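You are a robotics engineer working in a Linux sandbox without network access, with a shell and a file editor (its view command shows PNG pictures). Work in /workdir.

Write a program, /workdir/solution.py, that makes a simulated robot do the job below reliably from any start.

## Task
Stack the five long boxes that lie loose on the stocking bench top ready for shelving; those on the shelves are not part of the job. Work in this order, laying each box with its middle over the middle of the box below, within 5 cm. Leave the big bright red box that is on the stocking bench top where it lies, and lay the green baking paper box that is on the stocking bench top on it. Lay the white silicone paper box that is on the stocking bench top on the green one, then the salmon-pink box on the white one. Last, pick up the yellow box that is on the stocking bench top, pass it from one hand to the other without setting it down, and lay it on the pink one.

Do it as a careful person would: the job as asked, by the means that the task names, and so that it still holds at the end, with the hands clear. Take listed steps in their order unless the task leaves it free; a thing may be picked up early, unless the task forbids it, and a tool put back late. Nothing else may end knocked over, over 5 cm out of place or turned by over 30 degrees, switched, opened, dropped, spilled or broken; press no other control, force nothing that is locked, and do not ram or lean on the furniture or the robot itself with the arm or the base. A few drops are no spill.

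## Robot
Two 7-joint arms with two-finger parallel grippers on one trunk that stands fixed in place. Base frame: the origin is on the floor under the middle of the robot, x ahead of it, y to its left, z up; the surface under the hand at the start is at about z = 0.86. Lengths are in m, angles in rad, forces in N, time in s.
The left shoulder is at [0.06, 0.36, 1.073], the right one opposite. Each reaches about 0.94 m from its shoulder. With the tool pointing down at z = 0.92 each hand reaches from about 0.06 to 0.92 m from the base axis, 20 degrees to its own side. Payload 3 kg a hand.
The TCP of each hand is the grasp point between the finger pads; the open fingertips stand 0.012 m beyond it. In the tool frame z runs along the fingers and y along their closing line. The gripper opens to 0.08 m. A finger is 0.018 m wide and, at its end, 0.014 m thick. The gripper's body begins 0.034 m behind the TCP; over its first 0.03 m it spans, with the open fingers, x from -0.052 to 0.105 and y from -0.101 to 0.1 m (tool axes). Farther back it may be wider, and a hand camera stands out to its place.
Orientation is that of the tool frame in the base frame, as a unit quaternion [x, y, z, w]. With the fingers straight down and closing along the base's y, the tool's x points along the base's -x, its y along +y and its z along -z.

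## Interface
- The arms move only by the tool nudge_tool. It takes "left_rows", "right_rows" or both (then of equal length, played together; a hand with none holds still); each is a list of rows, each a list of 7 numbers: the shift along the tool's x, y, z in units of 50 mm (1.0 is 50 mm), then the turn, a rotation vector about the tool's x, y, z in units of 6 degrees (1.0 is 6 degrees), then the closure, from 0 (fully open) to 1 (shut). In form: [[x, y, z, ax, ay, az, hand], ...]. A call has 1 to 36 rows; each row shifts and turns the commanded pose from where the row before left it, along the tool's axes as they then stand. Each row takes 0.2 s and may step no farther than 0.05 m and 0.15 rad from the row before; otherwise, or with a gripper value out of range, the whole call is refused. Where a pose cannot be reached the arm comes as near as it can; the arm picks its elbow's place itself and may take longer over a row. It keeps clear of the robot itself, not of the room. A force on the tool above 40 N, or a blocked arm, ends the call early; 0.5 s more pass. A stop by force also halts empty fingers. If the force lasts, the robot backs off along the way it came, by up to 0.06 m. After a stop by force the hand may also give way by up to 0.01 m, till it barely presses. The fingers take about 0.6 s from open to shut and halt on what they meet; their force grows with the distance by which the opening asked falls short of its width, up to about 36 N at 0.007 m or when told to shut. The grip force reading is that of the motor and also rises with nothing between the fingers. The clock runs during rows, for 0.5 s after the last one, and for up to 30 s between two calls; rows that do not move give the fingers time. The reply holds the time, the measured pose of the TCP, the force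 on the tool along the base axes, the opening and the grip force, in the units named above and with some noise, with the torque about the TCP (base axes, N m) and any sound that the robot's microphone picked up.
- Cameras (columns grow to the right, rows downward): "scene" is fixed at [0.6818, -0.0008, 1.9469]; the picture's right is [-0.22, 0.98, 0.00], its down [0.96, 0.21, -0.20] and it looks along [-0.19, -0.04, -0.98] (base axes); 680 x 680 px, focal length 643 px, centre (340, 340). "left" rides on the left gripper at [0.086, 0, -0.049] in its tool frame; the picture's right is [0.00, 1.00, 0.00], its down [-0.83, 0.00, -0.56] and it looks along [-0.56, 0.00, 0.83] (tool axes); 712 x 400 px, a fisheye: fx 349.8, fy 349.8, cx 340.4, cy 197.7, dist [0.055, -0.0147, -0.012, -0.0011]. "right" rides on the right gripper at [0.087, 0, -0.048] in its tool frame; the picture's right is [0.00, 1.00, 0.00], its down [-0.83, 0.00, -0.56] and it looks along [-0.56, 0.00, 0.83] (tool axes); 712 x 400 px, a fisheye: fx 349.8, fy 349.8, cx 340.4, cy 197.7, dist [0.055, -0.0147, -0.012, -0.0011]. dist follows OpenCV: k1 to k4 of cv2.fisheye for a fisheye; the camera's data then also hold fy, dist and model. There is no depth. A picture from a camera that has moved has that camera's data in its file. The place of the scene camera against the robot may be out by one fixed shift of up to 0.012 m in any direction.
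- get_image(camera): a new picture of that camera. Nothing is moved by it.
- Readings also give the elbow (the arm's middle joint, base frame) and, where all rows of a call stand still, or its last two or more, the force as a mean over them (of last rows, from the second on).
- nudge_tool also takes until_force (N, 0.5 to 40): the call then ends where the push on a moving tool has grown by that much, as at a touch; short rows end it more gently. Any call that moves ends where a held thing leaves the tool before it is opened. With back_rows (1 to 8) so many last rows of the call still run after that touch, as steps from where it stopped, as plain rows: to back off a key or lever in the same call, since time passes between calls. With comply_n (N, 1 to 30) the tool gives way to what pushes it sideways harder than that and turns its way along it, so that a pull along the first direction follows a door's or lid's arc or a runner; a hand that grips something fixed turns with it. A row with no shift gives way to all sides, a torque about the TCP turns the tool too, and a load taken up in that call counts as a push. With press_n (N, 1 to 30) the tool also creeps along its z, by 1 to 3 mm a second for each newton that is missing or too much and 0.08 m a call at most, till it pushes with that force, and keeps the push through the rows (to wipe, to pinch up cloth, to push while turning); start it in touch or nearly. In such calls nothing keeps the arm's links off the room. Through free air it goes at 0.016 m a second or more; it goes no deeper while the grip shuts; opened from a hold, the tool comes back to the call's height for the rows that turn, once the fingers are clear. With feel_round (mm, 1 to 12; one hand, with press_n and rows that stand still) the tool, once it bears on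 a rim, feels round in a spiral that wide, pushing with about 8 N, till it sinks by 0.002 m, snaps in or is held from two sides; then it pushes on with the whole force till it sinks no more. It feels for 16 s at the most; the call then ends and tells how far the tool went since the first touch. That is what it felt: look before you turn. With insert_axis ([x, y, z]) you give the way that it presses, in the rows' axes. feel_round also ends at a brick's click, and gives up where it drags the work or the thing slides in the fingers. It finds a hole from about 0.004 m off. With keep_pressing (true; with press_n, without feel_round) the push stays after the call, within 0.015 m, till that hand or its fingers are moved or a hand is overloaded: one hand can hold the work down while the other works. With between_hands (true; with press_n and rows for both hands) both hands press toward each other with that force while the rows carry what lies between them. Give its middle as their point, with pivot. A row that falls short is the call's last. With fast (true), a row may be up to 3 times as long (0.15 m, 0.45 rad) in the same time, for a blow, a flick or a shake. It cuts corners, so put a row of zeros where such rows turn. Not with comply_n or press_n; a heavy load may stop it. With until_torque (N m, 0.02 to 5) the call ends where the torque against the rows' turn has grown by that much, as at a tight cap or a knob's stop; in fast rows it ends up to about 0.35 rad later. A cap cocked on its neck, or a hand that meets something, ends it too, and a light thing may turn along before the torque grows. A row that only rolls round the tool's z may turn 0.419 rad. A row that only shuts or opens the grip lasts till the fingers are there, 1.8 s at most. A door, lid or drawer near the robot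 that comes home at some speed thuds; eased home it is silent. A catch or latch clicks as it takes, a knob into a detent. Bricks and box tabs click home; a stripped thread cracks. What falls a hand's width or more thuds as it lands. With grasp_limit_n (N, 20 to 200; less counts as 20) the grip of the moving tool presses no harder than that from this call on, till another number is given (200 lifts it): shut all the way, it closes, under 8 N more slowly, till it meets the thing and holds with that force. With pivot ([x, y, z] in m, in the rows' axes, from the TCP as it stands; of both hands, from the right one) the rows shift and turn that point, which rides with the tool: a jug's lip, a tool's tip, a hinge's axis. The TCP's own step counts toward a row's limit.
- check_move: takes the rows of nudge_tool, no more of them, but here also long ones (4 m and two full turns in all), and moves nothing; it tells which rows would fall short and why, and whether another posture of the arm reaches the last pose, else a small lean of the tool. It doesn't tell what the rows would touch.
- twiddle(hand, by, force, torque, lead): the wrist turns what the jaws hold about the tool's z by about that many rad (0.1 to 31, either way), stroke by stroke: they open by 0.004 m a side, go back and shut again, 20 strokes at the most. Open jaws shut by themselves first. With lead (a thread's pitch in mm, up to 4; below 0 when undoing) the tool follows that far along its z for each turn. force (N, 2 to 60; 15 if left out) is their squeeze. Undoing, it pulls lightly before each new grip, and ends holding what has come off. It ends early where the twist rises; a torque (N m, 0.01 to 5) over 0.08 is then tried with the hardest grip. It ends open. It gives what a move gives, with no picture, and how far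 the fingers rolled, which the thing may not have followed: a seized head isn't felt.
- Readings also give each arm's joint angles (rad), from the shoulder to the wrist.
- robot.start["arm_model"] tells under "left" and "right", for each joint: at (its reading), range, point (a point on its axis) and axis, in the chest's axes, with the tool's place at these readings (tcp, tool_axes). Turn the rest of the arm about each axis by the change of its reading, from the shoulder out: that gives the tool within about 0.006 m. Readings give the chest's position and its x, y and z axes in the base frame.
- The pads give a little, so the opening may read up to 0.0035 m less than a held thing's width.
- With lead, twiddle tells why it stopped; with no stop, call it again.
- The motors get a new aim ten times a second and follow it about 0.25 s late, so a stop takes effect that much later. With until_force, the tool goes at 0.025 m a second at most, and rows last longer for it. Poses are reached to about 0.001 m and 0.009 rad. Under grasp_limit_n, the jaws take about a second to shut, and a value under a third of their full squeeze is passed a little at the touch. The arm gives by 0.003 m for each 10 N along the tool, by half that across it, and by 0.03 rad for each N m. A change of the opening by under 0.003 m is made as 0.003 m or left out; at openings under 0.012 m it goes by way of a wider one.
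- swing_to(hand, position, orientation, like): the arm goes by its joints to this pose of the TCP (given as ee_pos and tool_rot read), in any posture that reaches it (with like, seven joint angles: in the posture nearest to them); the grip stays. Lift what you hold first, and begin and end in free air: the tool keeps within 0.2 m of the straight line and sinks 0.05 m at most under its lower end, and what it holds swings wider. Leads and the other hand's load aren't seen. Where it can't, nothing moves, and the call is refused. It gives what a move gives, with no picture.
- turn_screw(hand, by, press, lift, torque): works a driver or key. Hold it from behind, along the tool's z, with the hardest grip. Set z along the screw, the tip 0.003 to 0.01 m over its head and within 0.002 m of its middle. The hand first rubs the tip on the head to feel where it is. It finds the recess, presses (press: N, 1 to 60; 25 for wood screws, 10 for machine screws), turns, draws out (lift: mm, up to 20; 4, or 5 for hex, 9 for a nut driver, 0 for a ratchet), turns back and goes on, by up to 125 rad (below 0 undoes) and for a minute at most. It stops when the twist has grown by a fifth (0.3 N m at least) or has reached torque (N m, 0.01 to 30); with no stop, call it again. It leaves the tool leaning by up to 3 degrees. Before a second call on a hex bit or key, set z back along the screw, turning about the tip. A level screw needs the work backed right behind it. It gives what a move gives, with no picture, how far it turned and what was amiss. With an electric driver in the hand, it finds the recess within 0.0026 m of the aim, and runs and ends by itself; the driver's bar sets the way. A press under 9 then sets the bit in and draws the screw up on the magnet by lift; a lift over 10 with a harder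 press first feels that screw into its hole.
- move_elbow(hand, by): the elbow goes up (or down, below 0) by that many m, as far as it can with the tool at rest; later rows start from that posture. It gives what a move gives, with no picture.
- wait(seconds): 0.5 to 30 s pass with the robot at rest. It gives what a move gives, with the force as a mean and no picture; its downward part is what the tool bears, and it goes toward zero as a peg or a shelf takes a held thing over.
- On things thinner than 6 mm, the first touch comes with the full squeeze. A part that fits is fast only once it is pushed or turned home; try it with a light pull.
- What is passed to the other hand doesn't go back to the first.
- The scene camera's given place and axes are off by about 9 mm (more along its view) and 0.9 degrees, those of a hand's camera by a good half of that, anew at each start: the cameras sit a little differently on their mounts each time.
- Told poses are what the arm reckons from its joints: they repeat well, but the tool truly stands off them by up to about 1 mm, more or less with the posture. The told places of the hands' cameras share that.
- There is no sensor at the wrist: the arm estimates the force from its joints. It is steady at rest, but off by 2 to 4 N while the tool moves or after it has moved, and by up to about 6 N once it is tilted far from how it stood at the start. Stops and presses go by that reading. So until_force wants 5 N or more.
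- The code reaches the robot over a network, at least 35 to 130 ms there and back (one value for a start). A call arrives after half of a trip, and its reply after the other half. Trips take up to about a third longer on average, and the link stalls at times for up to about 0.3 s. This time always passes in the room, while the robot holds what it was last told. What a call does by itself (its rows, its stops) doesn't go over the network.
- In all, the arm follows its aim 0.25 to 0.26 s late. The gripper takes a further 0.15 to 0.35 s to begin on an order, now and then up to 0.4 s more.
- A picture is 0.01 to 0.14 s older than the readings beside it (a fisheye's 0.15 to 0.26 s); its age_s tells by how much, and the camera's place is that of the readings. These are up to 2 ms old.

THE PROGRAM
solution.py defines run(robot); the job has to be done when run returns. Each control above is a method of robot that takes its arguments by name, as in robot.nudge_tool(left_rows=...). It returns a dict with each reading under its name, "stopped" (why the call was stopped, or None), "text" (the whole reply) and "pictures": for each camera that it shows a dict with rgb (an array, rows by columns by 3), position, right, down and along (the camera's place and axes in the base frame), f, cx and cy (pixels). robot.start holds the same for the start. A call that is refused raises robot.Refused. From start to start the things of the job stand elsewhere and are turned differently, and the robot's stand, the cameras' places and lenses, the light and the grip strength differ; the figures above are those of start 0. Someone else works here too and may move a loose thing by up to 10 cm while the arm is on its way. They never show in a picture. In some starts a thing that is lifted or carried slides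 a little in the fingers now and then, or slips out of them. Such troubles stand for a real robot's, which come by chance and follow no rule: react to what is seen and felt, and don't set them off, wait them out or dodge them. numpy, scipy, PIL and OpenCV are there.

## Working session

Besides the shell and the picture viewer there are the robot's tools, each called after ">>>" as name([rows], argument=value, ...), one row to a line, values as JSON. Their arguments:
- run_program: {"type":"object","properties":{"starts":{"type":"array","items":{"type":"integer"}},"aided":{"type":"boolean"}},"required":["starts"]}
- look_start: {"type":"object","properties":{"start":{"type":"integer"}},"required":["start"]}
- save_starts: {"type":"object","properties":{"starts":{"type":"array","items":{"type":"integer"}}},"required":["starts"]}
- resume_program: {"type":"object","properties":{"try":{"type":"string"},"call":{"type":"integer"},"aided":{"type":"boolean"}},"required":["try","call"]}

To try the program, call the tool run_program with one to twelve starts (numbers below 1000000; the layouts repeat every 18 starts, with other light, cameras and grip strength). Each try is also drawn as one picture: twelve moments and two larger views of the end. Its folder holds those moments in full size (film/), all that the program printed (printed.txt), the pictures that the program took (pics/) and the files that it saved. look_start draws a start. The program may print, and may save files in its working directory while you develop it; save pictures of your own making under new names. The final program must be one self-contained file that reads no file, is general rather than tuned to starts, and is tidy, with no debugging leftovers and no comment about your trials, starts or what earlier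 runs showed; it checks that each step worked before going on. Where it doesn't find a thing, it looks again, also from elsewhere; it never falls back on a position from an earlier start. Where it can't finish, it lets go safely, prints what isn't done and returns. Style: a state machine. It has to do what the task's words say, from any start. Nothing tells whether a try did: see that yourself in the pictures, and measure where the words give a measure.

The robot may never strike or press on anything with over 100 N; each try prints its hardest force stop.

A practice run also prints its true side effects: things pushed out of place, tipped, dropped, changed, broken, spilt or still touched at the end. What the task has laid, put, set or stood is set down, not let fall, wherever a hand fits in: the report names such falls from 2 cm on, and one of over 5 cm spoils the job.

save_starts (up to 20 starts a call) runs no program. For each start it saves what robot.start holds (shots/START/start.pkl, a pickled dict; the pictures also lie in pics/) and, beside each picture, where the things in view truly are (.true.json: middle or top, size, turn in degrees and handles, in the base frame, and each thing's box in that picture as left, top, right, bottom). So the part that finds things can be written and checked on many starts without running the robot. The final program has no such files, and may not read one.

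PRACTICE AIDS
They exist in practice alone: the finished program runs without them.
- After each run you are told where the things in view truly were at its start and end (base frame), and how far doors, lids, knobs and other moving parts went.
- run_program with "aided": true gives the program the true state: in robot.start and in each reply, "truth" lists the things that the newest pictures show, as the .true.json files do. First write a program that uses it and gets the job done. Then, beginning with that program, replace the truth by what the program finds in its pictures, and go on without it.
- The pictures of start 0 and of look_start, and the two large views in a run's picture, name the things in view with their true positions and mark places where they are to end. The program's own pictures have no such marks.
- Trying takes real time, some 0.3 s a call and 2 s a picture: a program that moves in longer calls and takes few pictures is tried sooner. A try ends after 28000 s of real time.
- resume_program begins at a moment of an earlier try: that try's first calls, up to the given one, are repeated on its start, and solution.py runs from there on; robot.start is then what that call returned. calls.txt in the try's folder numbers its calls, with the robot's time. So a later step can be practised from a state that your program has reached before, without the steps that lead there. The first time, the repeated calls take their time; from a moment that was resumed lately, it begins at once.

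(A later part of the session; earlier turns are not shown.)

View /workdir/dev/a.png

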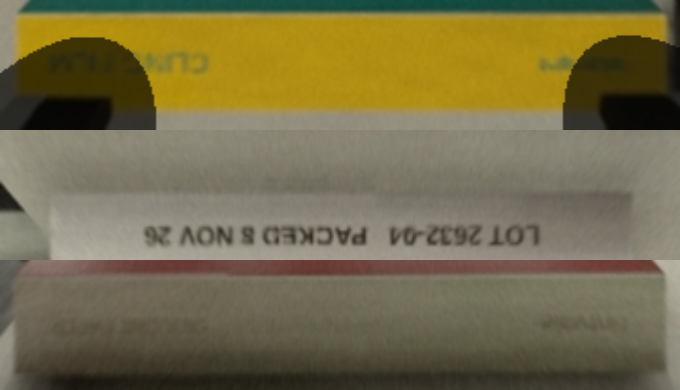

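```bash
cd /workdir; ls; ls src src_v2 dev; wc -l src/*.py; md5sum solution.py dev/solution_v2.py; cat dev/build.sh
```

```text
__pycache__
dev
pics
runs
shots
solution.py
src
src_v1
src_v2
start0
dev:
a.png
b.png
base.py
build.sh
c1.txt
c2.txt
c3.txt
c4.txt
clean.py
clean_old.py
col.py
col2.py
data.py
e1.py
edit1.py
edit2.py
edit3.py
edit4.py
insp.pkl
insp.py
list.py
m0.png
m1.png
m2.png
mont.py
montage.py
probe_pull.py
replay.py
sag.pkl
sag28.pkl
sag30.pkl
solution_v2.py
sub.py
sum.py
t1.py
t15.py
t_arm.py
t_band.py
t_carton.py
t_carton2.py
t_carton3.py
t_carton4.py
t_carton5.py
t_faces.py
t_fall.py
t_front.py
t_grips.py
t_held.py
t_hold.py
t_hold2.py
t_insp.py
t_insp2.py
t_insp3.py
t_moved.py
t_nocarton.py
t_notice.py
t_over.py
t_paper.py
t_plan.py
t_rate.py
t_roll.py
t_sag.py
t_sag2.py
t_scene.py
t_slip.py
t_tip.py
t_x.py
x_roll.py
x_stroke.py

src:
a_head.py
b_vision.py
c_body.py
d_plan.py
e_job.py
z_dev.py

src_v2:
a_head.py
b_vision.py
c_body.py
d_plan.py
e_job.py
z_dev.py
  164 src/a_head.py
  460 src/b_vision.py
  220 src/c_body.py
  448 src/d_plan.py
  545 src/e_job.py
  100 src/z_dev.py
 1937 total
341abbfcbced5d6a69fd1d0e29225fd8  solution.py
341abbfcbced5d6a69fd1d0e29225fd8  dev/solution_v2.py
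#!/bin/bash
cd /workdir; cat src/[a-e]_*.py > dev/clean.py
if [ "$1" = clean ]; then cp dev/clean.py solution.py; else cat dev/clean.py src/z_dev.py | sed "s/^_INJECT = 0/_INJECT = ${1:-0}/; s/^_MEDDLE = 0/_MEDDLE = ${2:-0}/" > solution.py; fi
python3 -m py_compile solution.py && wc -l solution.py
```

```bash
cd /workdir; cat src/a_head.py src/b_vision.py
```

```text
"""Stack five long boxes on the stocking bench with a two-armed robot.

The boxes are found by fitting their known shapes to the pictures. A state machine moves one
box at a time, checks each step, and plans the next one from what it sees.
"""
from contextlib import suppress
from dataclasses import dataclass, replace
from enum import Enum, auto
from itertools import product

import cv2
import numpy as np
from scipy.spatial.transform import Rotation

BENCH_Z = 0.86
ORDER = ("red", "green", "white", "pink", "yellow")
SIZES = {  # length, and side of the square end
    "red": (0.370, 0.062),
    "green": (0.360, 0.058),
    "white": (0.345, 0.050),
    "pink": (0.320, 0.055),
    "yellow": (0.315, 0.050),
}
HANDS = {"right": -1, "left": 1}  # the sign of y on the hand's own side
UP = np.array([0.0, 0.0, 1.0])
DEG = np.pi / 180


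# ---------------------------------------------------------------- geometry

def turn(vector):
    return Rotation.from_rotvec(vector).as_matrix()


def unit(vector):
    return vector / np.linalg.norm(vector)


def wrap(angle, period=2 * np.pi):
    return (angle + period / 2) % period - period / 2


def ramp(value, zero, one):
    return np.clip((value - zero) / (one - zero), 0.0, 1.0)


def grid(*ranges):
    """All combinations of the given coordinates, one to a row."""
    return np.stack(np.meshgrid(*ranges, indexing="ij"), -1).reshape(-1, len(ranges))


@dataclass(frozen=True, eq=False)
class Frame:
    """A place and three axes. `a @ b` puts b, given in a's axes, where a is given."""
    centre: np.ndarray
    axes: np.ndarray

    @property
    def yaw(self):
        return np.arctan2(self.axes[1, 0], self.axes[0, 0])

    def world(self, points):
        return self.centre + points @ self.axes.T

    def local(self, points):
        return (points - self.centre) @ self.axes

    def __matmul__(self, other):
        return replace(other, centre=self.world(other.centre), axes=self.axes @ other.axes)

    def inverse(self):
        return Frame(-self.centre @ self.axes, self.axes.T)

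    def moved(self, shift):
        return replace(self, centre=self.centre + shift)

    def shifted(self, step):
        """Moved by a shift and a rotation vector, both in its own axes."""
        return replace(self, centre=self.world(np.asarray(step[:3])), axes=self.axes @ turn(step[3:]))

    def near(self, other, distance, angle):
        return (np.linalg.norm(self.centre - other.centre) < distance
                and Rotation.from_matrix(self.axes.T @ other.axes).magnitude() < angle)


@dataclass(frozen=True, eq=False)
class Box(Frame):
    """A box's middle and its axes: along it, across it and up."""
    name: str

    @classmethod
    def flat(cls, name, xy, yaw, foot=BENCH_Z):
        return cls(np.array([xy[0], xy[1], foot + SIZES[name][1] / 2]), turn(yaw * UP), name)

    @property
    def half(self):
        length, side = SIZES[self.name]
        return np.array([length, side, side]) / 2

    @property
    def slope(self):
        return np.arccos(min(1.0, self.axes[2, 2]))

    @property
    def top(self):
        return self.centre[2] + self.half[2]

    @property
    def foot(self):
        return self.centre[2] - self.half[2]

    def reversed(self):
        return self.shifted([0, 0, 0, 0, 0, np.pi])

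    def tipped(self, angle):
        """Turned towards its y axis, about its lower edge on that side."""
        edge = self.half * [0, 1, -1]
        return self.shifted([*edge, -angle, 0, 0]).shifted([*-edge, 0, 0, 0])

    def rolled(self, quarters):
        """Where it lies after so many quarter turns that way."""
        return self.shifted([0, 2 * self.half[1] * quarters, 0, 0, 0, 0])

    def corners(self):
        return self.world(grid([-1, 1], [-1, 1], [-1, 1]) * self.half)

    def underside(self):
        return self.world(grid(np.linspace(-1, 1, 13), [-1, 0, 1], [-1]) * self.half)

    def beside(self, points):
        """How far the points lie outside the box's outline, seen from above."""
        flat = (points[..., :2] - self.centre[:2]) @ turn(self.yaw * UP)[:2, :2]
        over = np.abs(flat) - self.half[:2]
        return np.linalg.norm(np.maximum(over, 0), axis=-1) + np.minimum(over.max(-1), 0)

    def above(self, points):
        """How far the points lie over the top face."""
        along = np.clip(self.local(points)[..., 0], -self.half[0], self.half[0])
        return points[..., 2] - self.top - along * self.axes[2, 0]

    def hides(self, eye, points, margin):
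        """Which of the points the box, grown by the margin, hides from the eye."""
        start = self.local(eye)
        rays = self.local(points) - start + 1e-9
        low, high = (-self.half - margin - start) / rays, (self.half + margin - start) / rays
        enter, leave = np.minimum(low, high).max(-1), np.maximum(low, high).min(-1)
        return (enter < leave) & (enter < 1) & (leave > 0)

    def carrying(self, name):
        """Where that box belongs on this one."""
        return Box.flat(name, self.centre, self.yaw, self.top)

    def bears(self, other):
        """Whether the other box rests on this one, in any way."""
        return other.centre[2] > self.centre[2] + 0.012 and self.beside(other.underside()).min() < -0.005

    def bears_squarely(self, other):
        along, across, _ = self.local(other.centre)
        return (abs(other.foot - self.top) < 0.012 and other.slope < 4 * DEG and abs(along) < 0.03
                and abs(across) < 0.014 and abs(wrap(other.yaw - self.yaw, np.pi)) < 10 * DEG)


class Setback(Exception):
    """A step did not work out."""


# ---------------------------------------------------------------- seeing

# How far a box may be from its guess: along, across, up, roll, pitch, yaw. Zero holds it fixed.
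LYING = np.array([0.02, 0.02, 0.0, 0.0, 0.0, 5 * DEG])
LEVEL = np.array([0.02, 0.02, 0.015, 0.0, 0.0, 5 * DEG])
ANYHOW = np.array([0.02, 0.02, 0.02, 0.0, 5 * DEG, 5 * DEG])
HELD = np.array([0.02, 0.005, 0.01, 0.0, 5 * DEG, 1.5 * DEG])
# How far a camera may be from its told place and axes.
SCENE_MOUNT = np.array([0.012, 0.012, 0.018, 0.9 * DEG, 0.9 * DEG, 0.9 * DEG])
HAND_MOUNT = np.array([0.004, 0.004, 0.006, 0.5 * DEG, 0.5 * DEG, 0.5 * DEG])
BANDS = {"white": "maroon", "yellow": "teal"}  # the colour of the band and the print on a box's front
# The mix of red, green and blue in which a box's outline stands out; and one for the band on its front.
EDGE_MIXES = {"red": [(1, -1, 0)], "green": [(-0.5, 1, -0.5)], "white": [(-0.3, 0, 1.3), (0.5, -0.5, 0)],
              "pink": [(1, -1, 0)], "yellow": [(0.3, 0.7, -1), (-0.5, 0, 0.5)]}


def sample(image, pixels):
    """The image's values at pixel coordinates, which come in an array of any shape."""
    flat = pixels.reshape(-1, 2).astype(np.float32) - 0.5
    padded = np.zeros((-(-max(len(flat), 1) // 1000) * 1000, 2), np.float32)
    padded[:len(flat)] = flat
    values = cv2.remap(image, padded.reshape(-1, 1000, 2), None, cv2.INTER_LINEAR,
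                       borderMode=cv2.BORDER_REPLICATE)
    values = values.reshape(-1, *image.shape[2:])[:len(flat)]
    return values.reshape(pixels.shape[:-1] + image.shape[2:])


class Camera:
    """What is learnt about a camera: its error of place and axes, and the bench's colour in it."""

    def __init__(self, name):
        self.slack = SCENE_MOUNT if name == "scene" else HAND_MOUNT
        self.error = np.zeros(6)
        self.bench = None


class View:
    """One picture, with the balls that stand for the robot's parts as they were at the time."""

    def __init__(self, camera, picture, balls):
        self.camera, self.lens, self.balls = camera, picture, balls
        self.told = Frame(np.asarray(picture["position"]),
                          np.column_stack([picture["right"], picture["down"], picture["along"]]))
        rgb = np.asarray(picture["rgb"], np.float32)
        self.size = np.array(rgb.shape[1::-1])
        smooth = cv2.GaussianBlur(rgb, (0, 0), 1.2)
        self._learn_bench(smooth)
        self.rgb = cv2.GaussianBlur(rgb, (0, 0), 0.7) / camera.bench
        self.tone = np.log((smooth + 8) / (camera.bench + 8))

    def _learn_bench(self, image):
        """Take the commonest pale colour in the bench's plane as the bench's own."""
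        points = grid(np.arange(0.45, 0.87, 0.012), np.arange(-0.55, 0.5, 0.012), [BENCH_Z])
        colours = sample(image, self.project(points[self.shows(points)]))
        pale = colours[(colours.min(1) > 0.65 * colours.max(1)) & (colours.max(1) > 90)]
        if len(pale) > 150 and len(pale) > 0.35 * len(colours):
            self.camera.bench = np.median(pale, 0)
        elif self.camera.bench is None:
            self.camera.bench = np.percentile(image.reshape(-1, 3), 70, axis=0)

    def frame(self):
        true = self.told.shifted(self.camera.error)
        return true.centre, true.axes

    def project(self, points):
        eye, axes = self.frame()
        rays = (points - eye) @ axes
        lens = self.lens
        if lens.get("model") == "fisheye":
            radius = np.hypot(rays[..., 0], rays[..., 1]) + 1e-12
            angle = np.minimum(np.arctan2(radius, rays[..., 2]), 1.3)
            scale = angle * np.polyval([*lens["dist"][::-1], 1], angle ** 2) / radius
        else:
            scale = 1 / np.maximum(rays[..., 2], 1e-6)
        focal = [lens["f"], lens.get("fy", lens["f"])]
        return rays[..., :2] * scale[..., None] * focal + [lens["cx"], lens["cy"]]

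    def shows(self, points, boxes=()):
        """Which of the points are in the picture, hidden neither by the robot nor by the boxes."""
        eye, axes = self.frame()
        pixels = self.project(points)
        far = np.linalg.norm(points - eye, axis=-1)
        rays = (points - eye) / far[..., None]
        seen = ((pixels > 3) & (pixels < self.size - 3)).all(-1) & (rays @ axes[:, 2] > 0.5)
        for *centre, radius in self.balls:
            depth = rays @ (centre - eye)
            off = np.sum((centre - eye) ** 2) - depth ** 2
            seen &= ~((off < radius ** 2) & (depth > 0) & (depth - radius < far))
        for box in boxes:
            seen &= ~box.hides(eye, points, 0.004)
        return seen

    def likeness(self, name, points):
        """How much the picture at the points looks like that box, or like the bench: 0 to 1."""
        red, green, blue = np.moveaxis(sample(self.tone, self.project(points)), -1, 0)
        warm, lemon = red - green, green - blue
        hue, strength = np.arctan2(lemon, warm) / DEG, np.hypot(warm, lemon)
        if name == "red":
            return ramp(warm, 0.04, 0.14) * ramp(hue, 26, 16) * ramp(red, -0.45, -0.25)
        if name == "pink":
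            return (ramp(warm, 0.03, 0.09) * ramp(warm, 0.85, 0.6) * ramp(red, -0.25, -0.05)
                    * ramp(warm / (strength + 1e-6), 0.15, 0.3))
        if name == "green":
            return ramp(-warm, 0.04, 0.12) * ramp(lemon, 0.0, 0.06)
        if name == "yellow":
            return ramp(lemon, 0.03, 0.12) * ramp(np.abs(hue - 80), 24, 17) * ramp(red, -0.45, -0.25)
        if name == "white":
            return ramp(blue, 0.0, 0.18) * ramp(blue - red, 0.01, 0.06) * ramp(strength, 0.25, 0.17)
        if name == "maroon":
            return ramp(warm, 0.03, 0.1) * ramp(hue, 55, 40) * ramp(red, 0.2, 0.05)
        if name == "teal":
            return ramp(blue - red, 0.05, 0.15) * ramp(-warm, 0.04, 0.12)
        if name == "card":
            return ramp(strength, 0.18, 0.28) * ramp(np.abs(hue - 62), 16, 10) * ramp(red, -0.05, -0.15)
        if name == "glare":
            return ramp(green, 0.1, 0.2) * ramp(strength, 0.25, 0.17)
        return ramp(strength, 0.13, 0.08) * ramp(green, -0.5, -0.35) * ramp(blue - red, 0.07, 0.04)

    def contrast(self, name, inside, outside):
        """How the box's colours fall off between two sets of pixels, as a mean over the first axis."""
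        change = np.mean(sample(self.rgb, inside) - sample(self.rgb, outside), axis=0)
        return np.max(change @ np.transpose(EDGE_MIXES[name]), axis=-1)

    def colour_share(self, box, others=()):
        """The share of the box's top face that shows its colour; None if too little can be judged."""
        face = box.world(grid(np.linspace(-0.95, 0.95, 30), np.linspace(-0.7, 0.7, 5), [1]) * box.half)
        seen = face[self.shows(face, others)]
        like = self.likeness(box.name, seen)
        judged = np.sum(like + (1 - like) * (1 - self.likeness("glare", seen)))
        return like.sum() / judged if judged > 0.2 * len(face) else None


def search(view, guess, radius, swing, others=(), count=1):
    """The best matches for a box at the guess's height, within a radius and a turn of the guess.

    Each comes with a score: the share of its top face that shows its colour, less what speaks
    against it. Glare, white print and the shade of a higher box speak neither for nor against.
    """
    cell = 0.004 if radius < 0.3 else 0.005
    pad = int(0.24 / cell)
    steps = np.arange(-int(radius / cell) - pad, int(radius / cell) + pad + 1) * cell
    points = grid(guess.centre[0] + steps, guess.centre[1] + steps, [guess.top])
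    seen = view.shows(points, others)
    eye = view.frame()[0]

    def chart(name):
        values = np.zeros(len(points), np.float32)
        values[seen] = view.likeness(name, points[seen])
        return values.reshape(len(steps), -1)

    def patch(corners):
        mask = np.zeros((2 * pad + 1, 2 * pad + 1), np.uint8)
        pixels = ((corners[:, :2] - guess.centre[:2]) / cell + pad)[:, ::-1]
        cv2.fillConvexPoly(mask, cv2.convexHull(np.int32(pixels * 16)), 1, shift=4)
        return mask

    def grown(mask, cells):
        return cv2.dilate(mask, np.ones((2 * cells + 1, 2 * cells + 1), np.uint8)).astype(np.float32)

    like = chart(guess.name)
    if guess.name in BANDS:
        like = np.maximum(like, chart(BANDS[guess.name]) * cv2.dilate(like, np.ones((7, 7), np.uint8)))
    unlike = (1 - like) * (1 - chart("glare")) * seen.reshape(like.shape)
    for other in others:
        if other.top > guess.top + 0.02:
            unlike[other.beside(points).reshape(like.shape) < 0.04] = 0
    yaws = guess.yaw + np.linspace(-swing, swing, 2 * round(swing / (3 * DEG)) + 1)
    scores = []
    for yaw in yaws:
        corners = Box.flat(guess.name, guess.centre, yaw, guess.foot).corners()
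        outline = patch(eye + (corners - eye) * ((eye[2] - guess.top) / (eye[2] - corners[:, 2:])))
        face, ring = grown(patch(corners), 0), grown(outline, 5) - grown(outline, 1)
        scores.append((cv2.matchTemplate(like, face - 2.0 * ring, cv2.TM_CCORR)
                       - cv2.matchTemplate(unlike, 0.6 * face, cv2.TM_CCORR)) / face.sum())
    scores = np.reshape(scores, (len(yaws), -1))
    best_yaws, scores = yaws[scores.argmax(0)], scores.max(0)
    places = guess.centre[:2] + grid(steps[pad:-pad], steps[pad:-pad])
    scores -= 0.03 * np.linalg.norm(places - guess.centre[:2], axis=1) / radius
    matches = []
    for _ in range(count):
        best = scores.argmax()
        matches.append((Box.flat(guess.name, places[best], best_yaws[best], guess.foot), float(scores[best])))
        scores[matches[-1][0].beside(places) < 0.02] = -np.inf
    return matches


@dataclass
class Outline:
    """Points of a box's edges (in its own axes) and where one view shows them."""
    view: View
    name: str
    points: np.ndarray
    pixels: np.ndarray
    normals: np.ndarray  # outward, scaled so that a misfit of 1 is as large as the noise
    sought: np.ndarray  # all the points that were looked for

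    def misfit(self, box):
        return np.sum((self.view.project(box.world(self.points)) - self.pixels) * self.normals, -1)


def edge_points(view, box, others):
    """Points on the box's visible outline: their pixels, outward normals, pixels per metre and noise.

    The white box's sides are as grey as the bench, so the rim of its top face stands in. A face
    that is seen at a grazing angle may not show its colour, so the outline lies anywhere on it.
    """
    half = box.half
    eye = box.local(view.frame()[0])
    rows = []
    for (along, first, second), a, b in product(((0, 1, 2), (1, 0, 2), (2, 0, 1)), (-1, 1), (-1, 1)):
        heights = a * eye[first] - half[first], b * eye[second] - half[second]
        on_top = second == 2 and b == 1 and heights[1] > 0
        if not (on_top if box.name == "white" else (heights[0] > 0) != (heights[1] > 0)):
            continue
        across, sign, height = (first, a, heights[1]) if heights[1] > 0 else (second, b, heights[0])
        edge = np.zeros((int(half[along] / 0.0035), 3))
        edge[:, along] = np.linspace(-1, 1, len(edge)) * (half[along] - 0.007)
        edge[:, first], edge[:, second] = a * half[first], b * half[second]
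        slant = height / np.linalg.norm(edge - eye, axis=1)
        grazing = (slant < 0.15) & (across == 2)
        edge[grazing, across] = 0.0
        rows += [[*point, *np.eye(3)[along], *(sign * np.eye(3)[across]), blur]
                 for point, blur in zip(edge, grazing * slant * half[across])]
    rows = np.reshape(rows, (-1, 10))
    points, tangents, outwards, blurs = np.hsplit(rows[view.shows(box.world(rows[:, :3]), others)], (3, 6, 9))
    pixels = view.project(box.world(points))
    tangent = view.project(box.world(points + 1e-4 * tangents)) - pixels
    normals = tangent[:, ::-1] * [1, -1] / np.linalg.norm(tangent, axis=1, keepdims=True)
    outward = view.project(box.world(points + 1e-4 * outwards)) - pixels
    normals *= np.sign(np.sum(normals * outward, 1))[:, None]
    scale = view.lens["f"] / np.linalg.norm(points - eye, axis=1)
    return points, pixels, normals, scale, 0.6 + (0.0003 + 0.6 * blurs[:, 0]) * scale


def trace(view, box, reach, others=()):
    """Look for the box's outline in the view, up to `reach` metres from where it should be."""
    points, pixels, normals, scale, noise = edge_points(view, box, others)
    step = np.clip(reach * scale / 12, 0.25, 4.0)
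    offsets = np.arange(-13, 14) * step[:, None]
    sideways, depth = grid([-1.5, 0, 1.5], [0.7, 1.7]).T[..., None, None, None]
    lines = pixels[:, None] + offsets[..., None] * normals[:, None] + sideways * normals[:, None, ::-1] * [1, -1]
    across = depth * np.maximum(step, 1.0)[:, None, None] * normals[:, None]
    drop = view.contrast(box.name, lines - across, lines + across)
    rows, peak = np.arange(len(points)), drop[:, 1:-1].argmax(1) + 1
    before, at, after = drop[rows, peak - 1], drop[rows, peak], drop[rows, peak + 1]
    shift = offsets[rows, peak] + step * (after - before) / np.maximum(4 * at - 2 * before - 2 * after, 1e-6)
    found = (at > 0.05) & (at >= before) & (at >= after)
    pixels = pixels + shift[:, None] * normals
    normals = normals / noise[:, None]
    return Outline(view, box.name, points[found], pixels[found], normals[found], points)


def adjust(guesses, outlines, slack, cameras=(), start=None, tolerance=1.0):
    """The boxes that fit the outlines best; the given cameras' errors are fitted with them."""
    names = list(guesses)
    sigma = np.concatenate([slack] * len(names) + [camera.slack for camera in cameras])

    def unpack(x):
        parts = (x * sigma).reshape(-1, 6)
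        for camera, error in zip(cameras, parts[len(names):]):
            camera.error = error
        return {name: guesses[name].shifted(part) for name, part in zip(names, parts)}

    def misfits(x):
        boxes = unpack(x)
        return np.concatenate([outline.misfit(boxes[outline.name]) for outline in outlines])

    x = np.zeros(len(sigma)) if start is None else start
    for widening in (16, 8, 4, 2, 1, 1) if start is None else (2, 1, 1):
        misfit = misfits(x)
        slopes = np.zeros((len(misfit), len(x)))
        for i in np.flatnonzero(sigma):
            slopes[:, i] = (misfits(x + 1e-3 * np.eye(len(x))[i]) - misfit) / 1e-3
        weights = 0.3 / (1 + (misfit / (tolerance * widening)) ** 2) / tolerance ** 2
        x = x - np.linalg.solve(slopes.T * weights @ slopes + np.eye(len(x)), slopes.T * weights @ misfit + x)
    return unpack(x), x


@dataclass
class Fit:
    """A box fitted to pictures, and how well they bear it out."""
    box: Box
    outlines: list
    sides: int      # points of the long edges that were found where the box puts them
    ends: int       # the same for the edges of its ends
    support: float  # the share of such points among those looked for, the ends weighing more


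def fit(guess, views, slack, others=(), reaches=(0.010, 0.005, 0.003)):
    """Fit a box to its outline in the views, starting from a guess."""
    box, x = guess, np.zeros(6)
    for reach in reaches:
        outlines = [trace(view, box, reach, others) for view in views]
        boxes, x = adjust({guess.name: guess}, outlines, slack, start=x, tolerance=reach / 0.003)
        box = boxes[guess.name]

    def tally(points):
        on_end = np.abs(points[:, 0]) > box.half[0] - 1e-6
        return np.array([np.sum(~on_end), np.sum(on_end)])

    found, sought = np.zeros((2, 2), int)
    for outline in outlines:
        found += tally(outline.points[np.abs(outline.misfit(box)) < 2.2])
        sought += tally(outline.sought)
    return Fit(box, outlines, *found, found @ [1, 4] / max(1, sought @ [1, 4]))


def find(view, guess, radius, swing, slack, others=()):
    """Search a view for a box and fit it. Returns the fit and its merit, or None and 0."""
    best, best_merit = None, 0.0
    for match, score in search(view, guess, radius, swing, others, 3 if radius > 0.3 else 1):
        if score > 0.15:
            found = fit(match, [view], slack, others)
            for along in (-0.016, 0.016) if found.support < 0.9 else ():
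                slid = fit(match.shifted([along, 0, 0, 0, 0, 0]), [view], slack, others)
                if slid.support > found.support + 0.05 and slid.ends > found.ends:
                    found = slid
            merit = score * found.support ** 2
            if found.support > 0.5 and found.sides > 30 and merit > best_merit:
                best, best_merit = found, merit
    return best, best_merit


def fit_held(guess, tcp, view):
    """How a held box has sunk and tipped in the fingers, from the picture of that hand's camera."""
    hinge = Frame(tcp, guess.axes)
    moves = grid([-0.0025, 0, 0.0025], np.arange(-0.006, 0.037, 0.003), np.arange(-14, 15, 2) * DEG)
    boxes = [hinge.shifted([0, aside, -sink, 0, tip, 0]) @ hinge.inverse() @ guess for aside, sink, tip in moves]
    rim = grid(np.linspace(-0.95, 0.95, 90), [-1, 1], [1]) * guess.half
    inside, outside = (np.array([box.world(rim + np.sign(rim) * [0, margin, 0]) for box in boxes])
                       for margin in (-0.0015, 0.0015))
    drop, seen = view.contrast(guess.name, view.project(inside)[None], view.project(outside)[None]), view.shows(outside)
    borne_out = np.sum(np.clip(drop / 0.08, -0.4, 1) * seen, 1) / (seen.sum(1) + 6)
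    doubt = 0.1 * ramp(np.abs(moves[:, 1]), 0, 0.008) + 0.12 * ramp(np.abs(moves[:, 2]), 0, 4 * DEG)
    return fit(boxes[np.argmax(borne_out - doubt)], [view], HELD, reaches=(0.002, 0.0015))


def bottom_print(view, box, face, others):
    """How clearly a long face (-1, 1: the sides, 0: the top) shows the one dark line that a box's bottom bears."""
    normal = np.array([0.0, face, 1 - abs(face)])
    along, across = np.hsplit(grid(np.linspace(-0.9, 0.9, 180) * box.half[0], np.arange(-0.022, 0.023, 0.002)), 2)
    points = box.world(along * [1, 0, 0] + across * np.cross(normal, [1, 0, 0]) + box.half[1] * normal)
    brightness = np.log(sample(view.rgb, view.project(points)).max(1) + 0.05).reshape(12, -1, 23).mean(1)
    seen = view.shows(points, others).reshape(12, -1).mean(1) > 0.9
    brightness -= brightness[[0, -1]].mean(0)
    bands = (brightness[:, 2:] + brightness[:, 1:-1] + brightness[:, :-2]) / 3
    darker = (np.minimum(bands[:, :-10], bands[:, 10:]) - bands[:, 5:-5]) * seen[:, None]
    return np.sort(darker[2:-2], axis=0)[2].max()


CARTON_TOP = BENCH_Z + 0.175  # the tips of an open carton's flaps
CARTON_OVERHANG = 0.05        # how far those stand out over its walls


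class Bench:
    """A map of the bench top: where it is bare, and where other things than the boxes stand."""
    CELL = 0.005
    XS, YS = np.arange(0.15, 1.2, CELL), np.arange(-0.95, 0.9, CELL)

    def __init__(self, view, boxes):
        self.eye = view.frame()[0]
        points = grid(self.XS, self.YS, [BENCH_Z])
        seen = self._image(view.shows(points))
        plain = view.likeness("bench", points) > 0.5
        bright = (view.likeness("glare", points) > 0.5) | (view.likeness("white", points) > 0.5)
        boxed = self._image(np.any([box.hides(self.eye, points, 0.018) for box in boxes], axis=0))
        bare = self._opened(self._image(plain) & seen)
        top = self._extent(bare | boxed, seen)
        free = top & (1 - self._opened(1 - (bare | boxed)))
        in_view = seen & top & (1 - boxed)
        clutter, paper = (self._opened(self._image(mask) & in_view) for mask in (~plain & ~bright, bright))
        self.to_edge, self.to_taken = self._distances(top), self._distances(free)
        self.to_clutter, self.to_paper = self._distances(1 - clutter), self._distances(1 - paper)
        rim, foot = (self._cardboard(view, boxes, height, top) for height in (CARTON_TOP, BENCH_Z))
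        self.carton = self._bounds(view, rim & (self._distances(1 - foot) < CARTON_OVERHANG))

    def _image(self, mask):
        return np.uint8(mask).reshape(len(self.XS), -1)

    @staticmethod
    def _opened(mask):
        return cv2.morphologyEx(mask, cv2.MORPH_OPEN, np.ones((3, 3), np.uint8))

    def _distances(self, mask):
        """How far each cell of the mask is from the nearest one outside it."""
        return np.minimum(cv2.distanceTransform(np.uint8(mask), cv2.DIST_L2, 5) * self.CELL, 1.0)

    def _extent(self, bench, seen):
        """All that lies beyond the bench's near edge and its right end."""
        votes = np.where(seen, 2.0 * bench - 1, -0.2)[self.XS < 0.8][:, self.YS < 0.3]
        totals = votes[::-1, ::-1].cumsum(0).cumsum(1)[::-1, ::-1]
        near, right = np.unravel_index(totals.argmax(), totals.shape)
        top = np.zeros_like(seen)
        top[max(near, 1):, max(right, 1):] = 1
        return top

    def _cardboard(self, view, boxes, height, top):
        """The carton's outline as it shows in the plane at that height: the large patches of brown card.

        What is small, or narrow and juts out in front, is another thing of the same colour.
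        """
        def patches(mask, gap):
            closed = cv2.morphologyEx(mask, cv2.MORPH_CLOSE, np.ones((gap, gap), np.uint8))
            return sorted(cv2.findContours(closed, cv2.RETR_EXTERNAL, cv2.CHAIN_APPROX_SIMPLE)[0], key=cv2.contourArea)

        def filled(contours):
            return cv2.drawContours(np.zeros_like(top), contours, -1, 1, cv2.FILLED)

        points = grid(self.XS, self.YS, [height])
        brown = (view.likeness("card", points) > 0.5) & view.shows(points)
        for box in boxes:
            brown &= ~box.hides(self.eye, self._on_bench(points), 0.008)
        found = patches(self._opened(self._image(brown) & top), 3)
        flaps = [patch for patch in found[:-1] if cv2.contourArea(patch) * self.CELL ** 2 > 0.004] + found[-1:]
        carton = filled(patches(filled(flaps), 9)[-1:])
        widths = carton.sum(1) * self.CELL
        tip, front = np.argmax(widths > 0), np.argmax(widths[2:] - widths[:-2] > 0.08) + 2
        if (front - tip) * self.CELL < 0.05:
            carton[:front] = 0
        return filled([cv2.convexHull(cv2.findNonZero(carton))] if found else [])

    def _bounds(self, view, carton):
        """The carton's near side and its two ends. An end that is out of view is taken to be far off."""
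        rows, columns = np.nonzero(carton)
        if not len(rows):
            return self.XS[-1], 0.0, 0.0
        near, ends = self.XS[rows.min()], self.YS[[columns.min(), columns.max()]]
        past_ends = np.array([[near + 0.015, y, CARTON_TOP] for y in ends + [-0.025, 0.025]])
        return near, *(ends + ~view.shows(past_ends) * [-0.15, 0.35])

    def _on_bench(self, points):
        """Where the camera's rays through the points meet the bench."""
        return self.eye + (points - self.eye) * ((self.eye[2] - BENCH_Z) / (self.eye[2] - points[..., 2:]))

    def _read(self, distances, points):
        return sample(distances, (points[..., 1::-1] - [self.YS[0], self.XS[0]]) / self.CELL + 0.5)

    def inland(self, points):
        """How far the points are from the edge of the bench."""
        return self._read(self.to_edge, points)

    def room(self, points):
        """How far the bench is bare around the points, the five boxes apart."""
        return self._read(self.to_taken, points)

    def may_lie_on_paper(self, box):
        """Whether a sheet comes so near the box that it may run on under it."""
        return self._read(self.to_paper, box.underside()).min() < 0.05

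    def cluttered(self, points):
        """Which of the points may lie in one of the other things on the bench."""
        return self._read(self.to_clutter, self._on_bench(points)) < 0.008

    def off_carton(self, points):
        """The least distance by which the points pass beside or over the open carton."""
        near, right, left = self.carton
        x, y, z = points.T
        return np.max([near - x, right - y, y - left, z - CARTON_TOP], axis=0).min()
```

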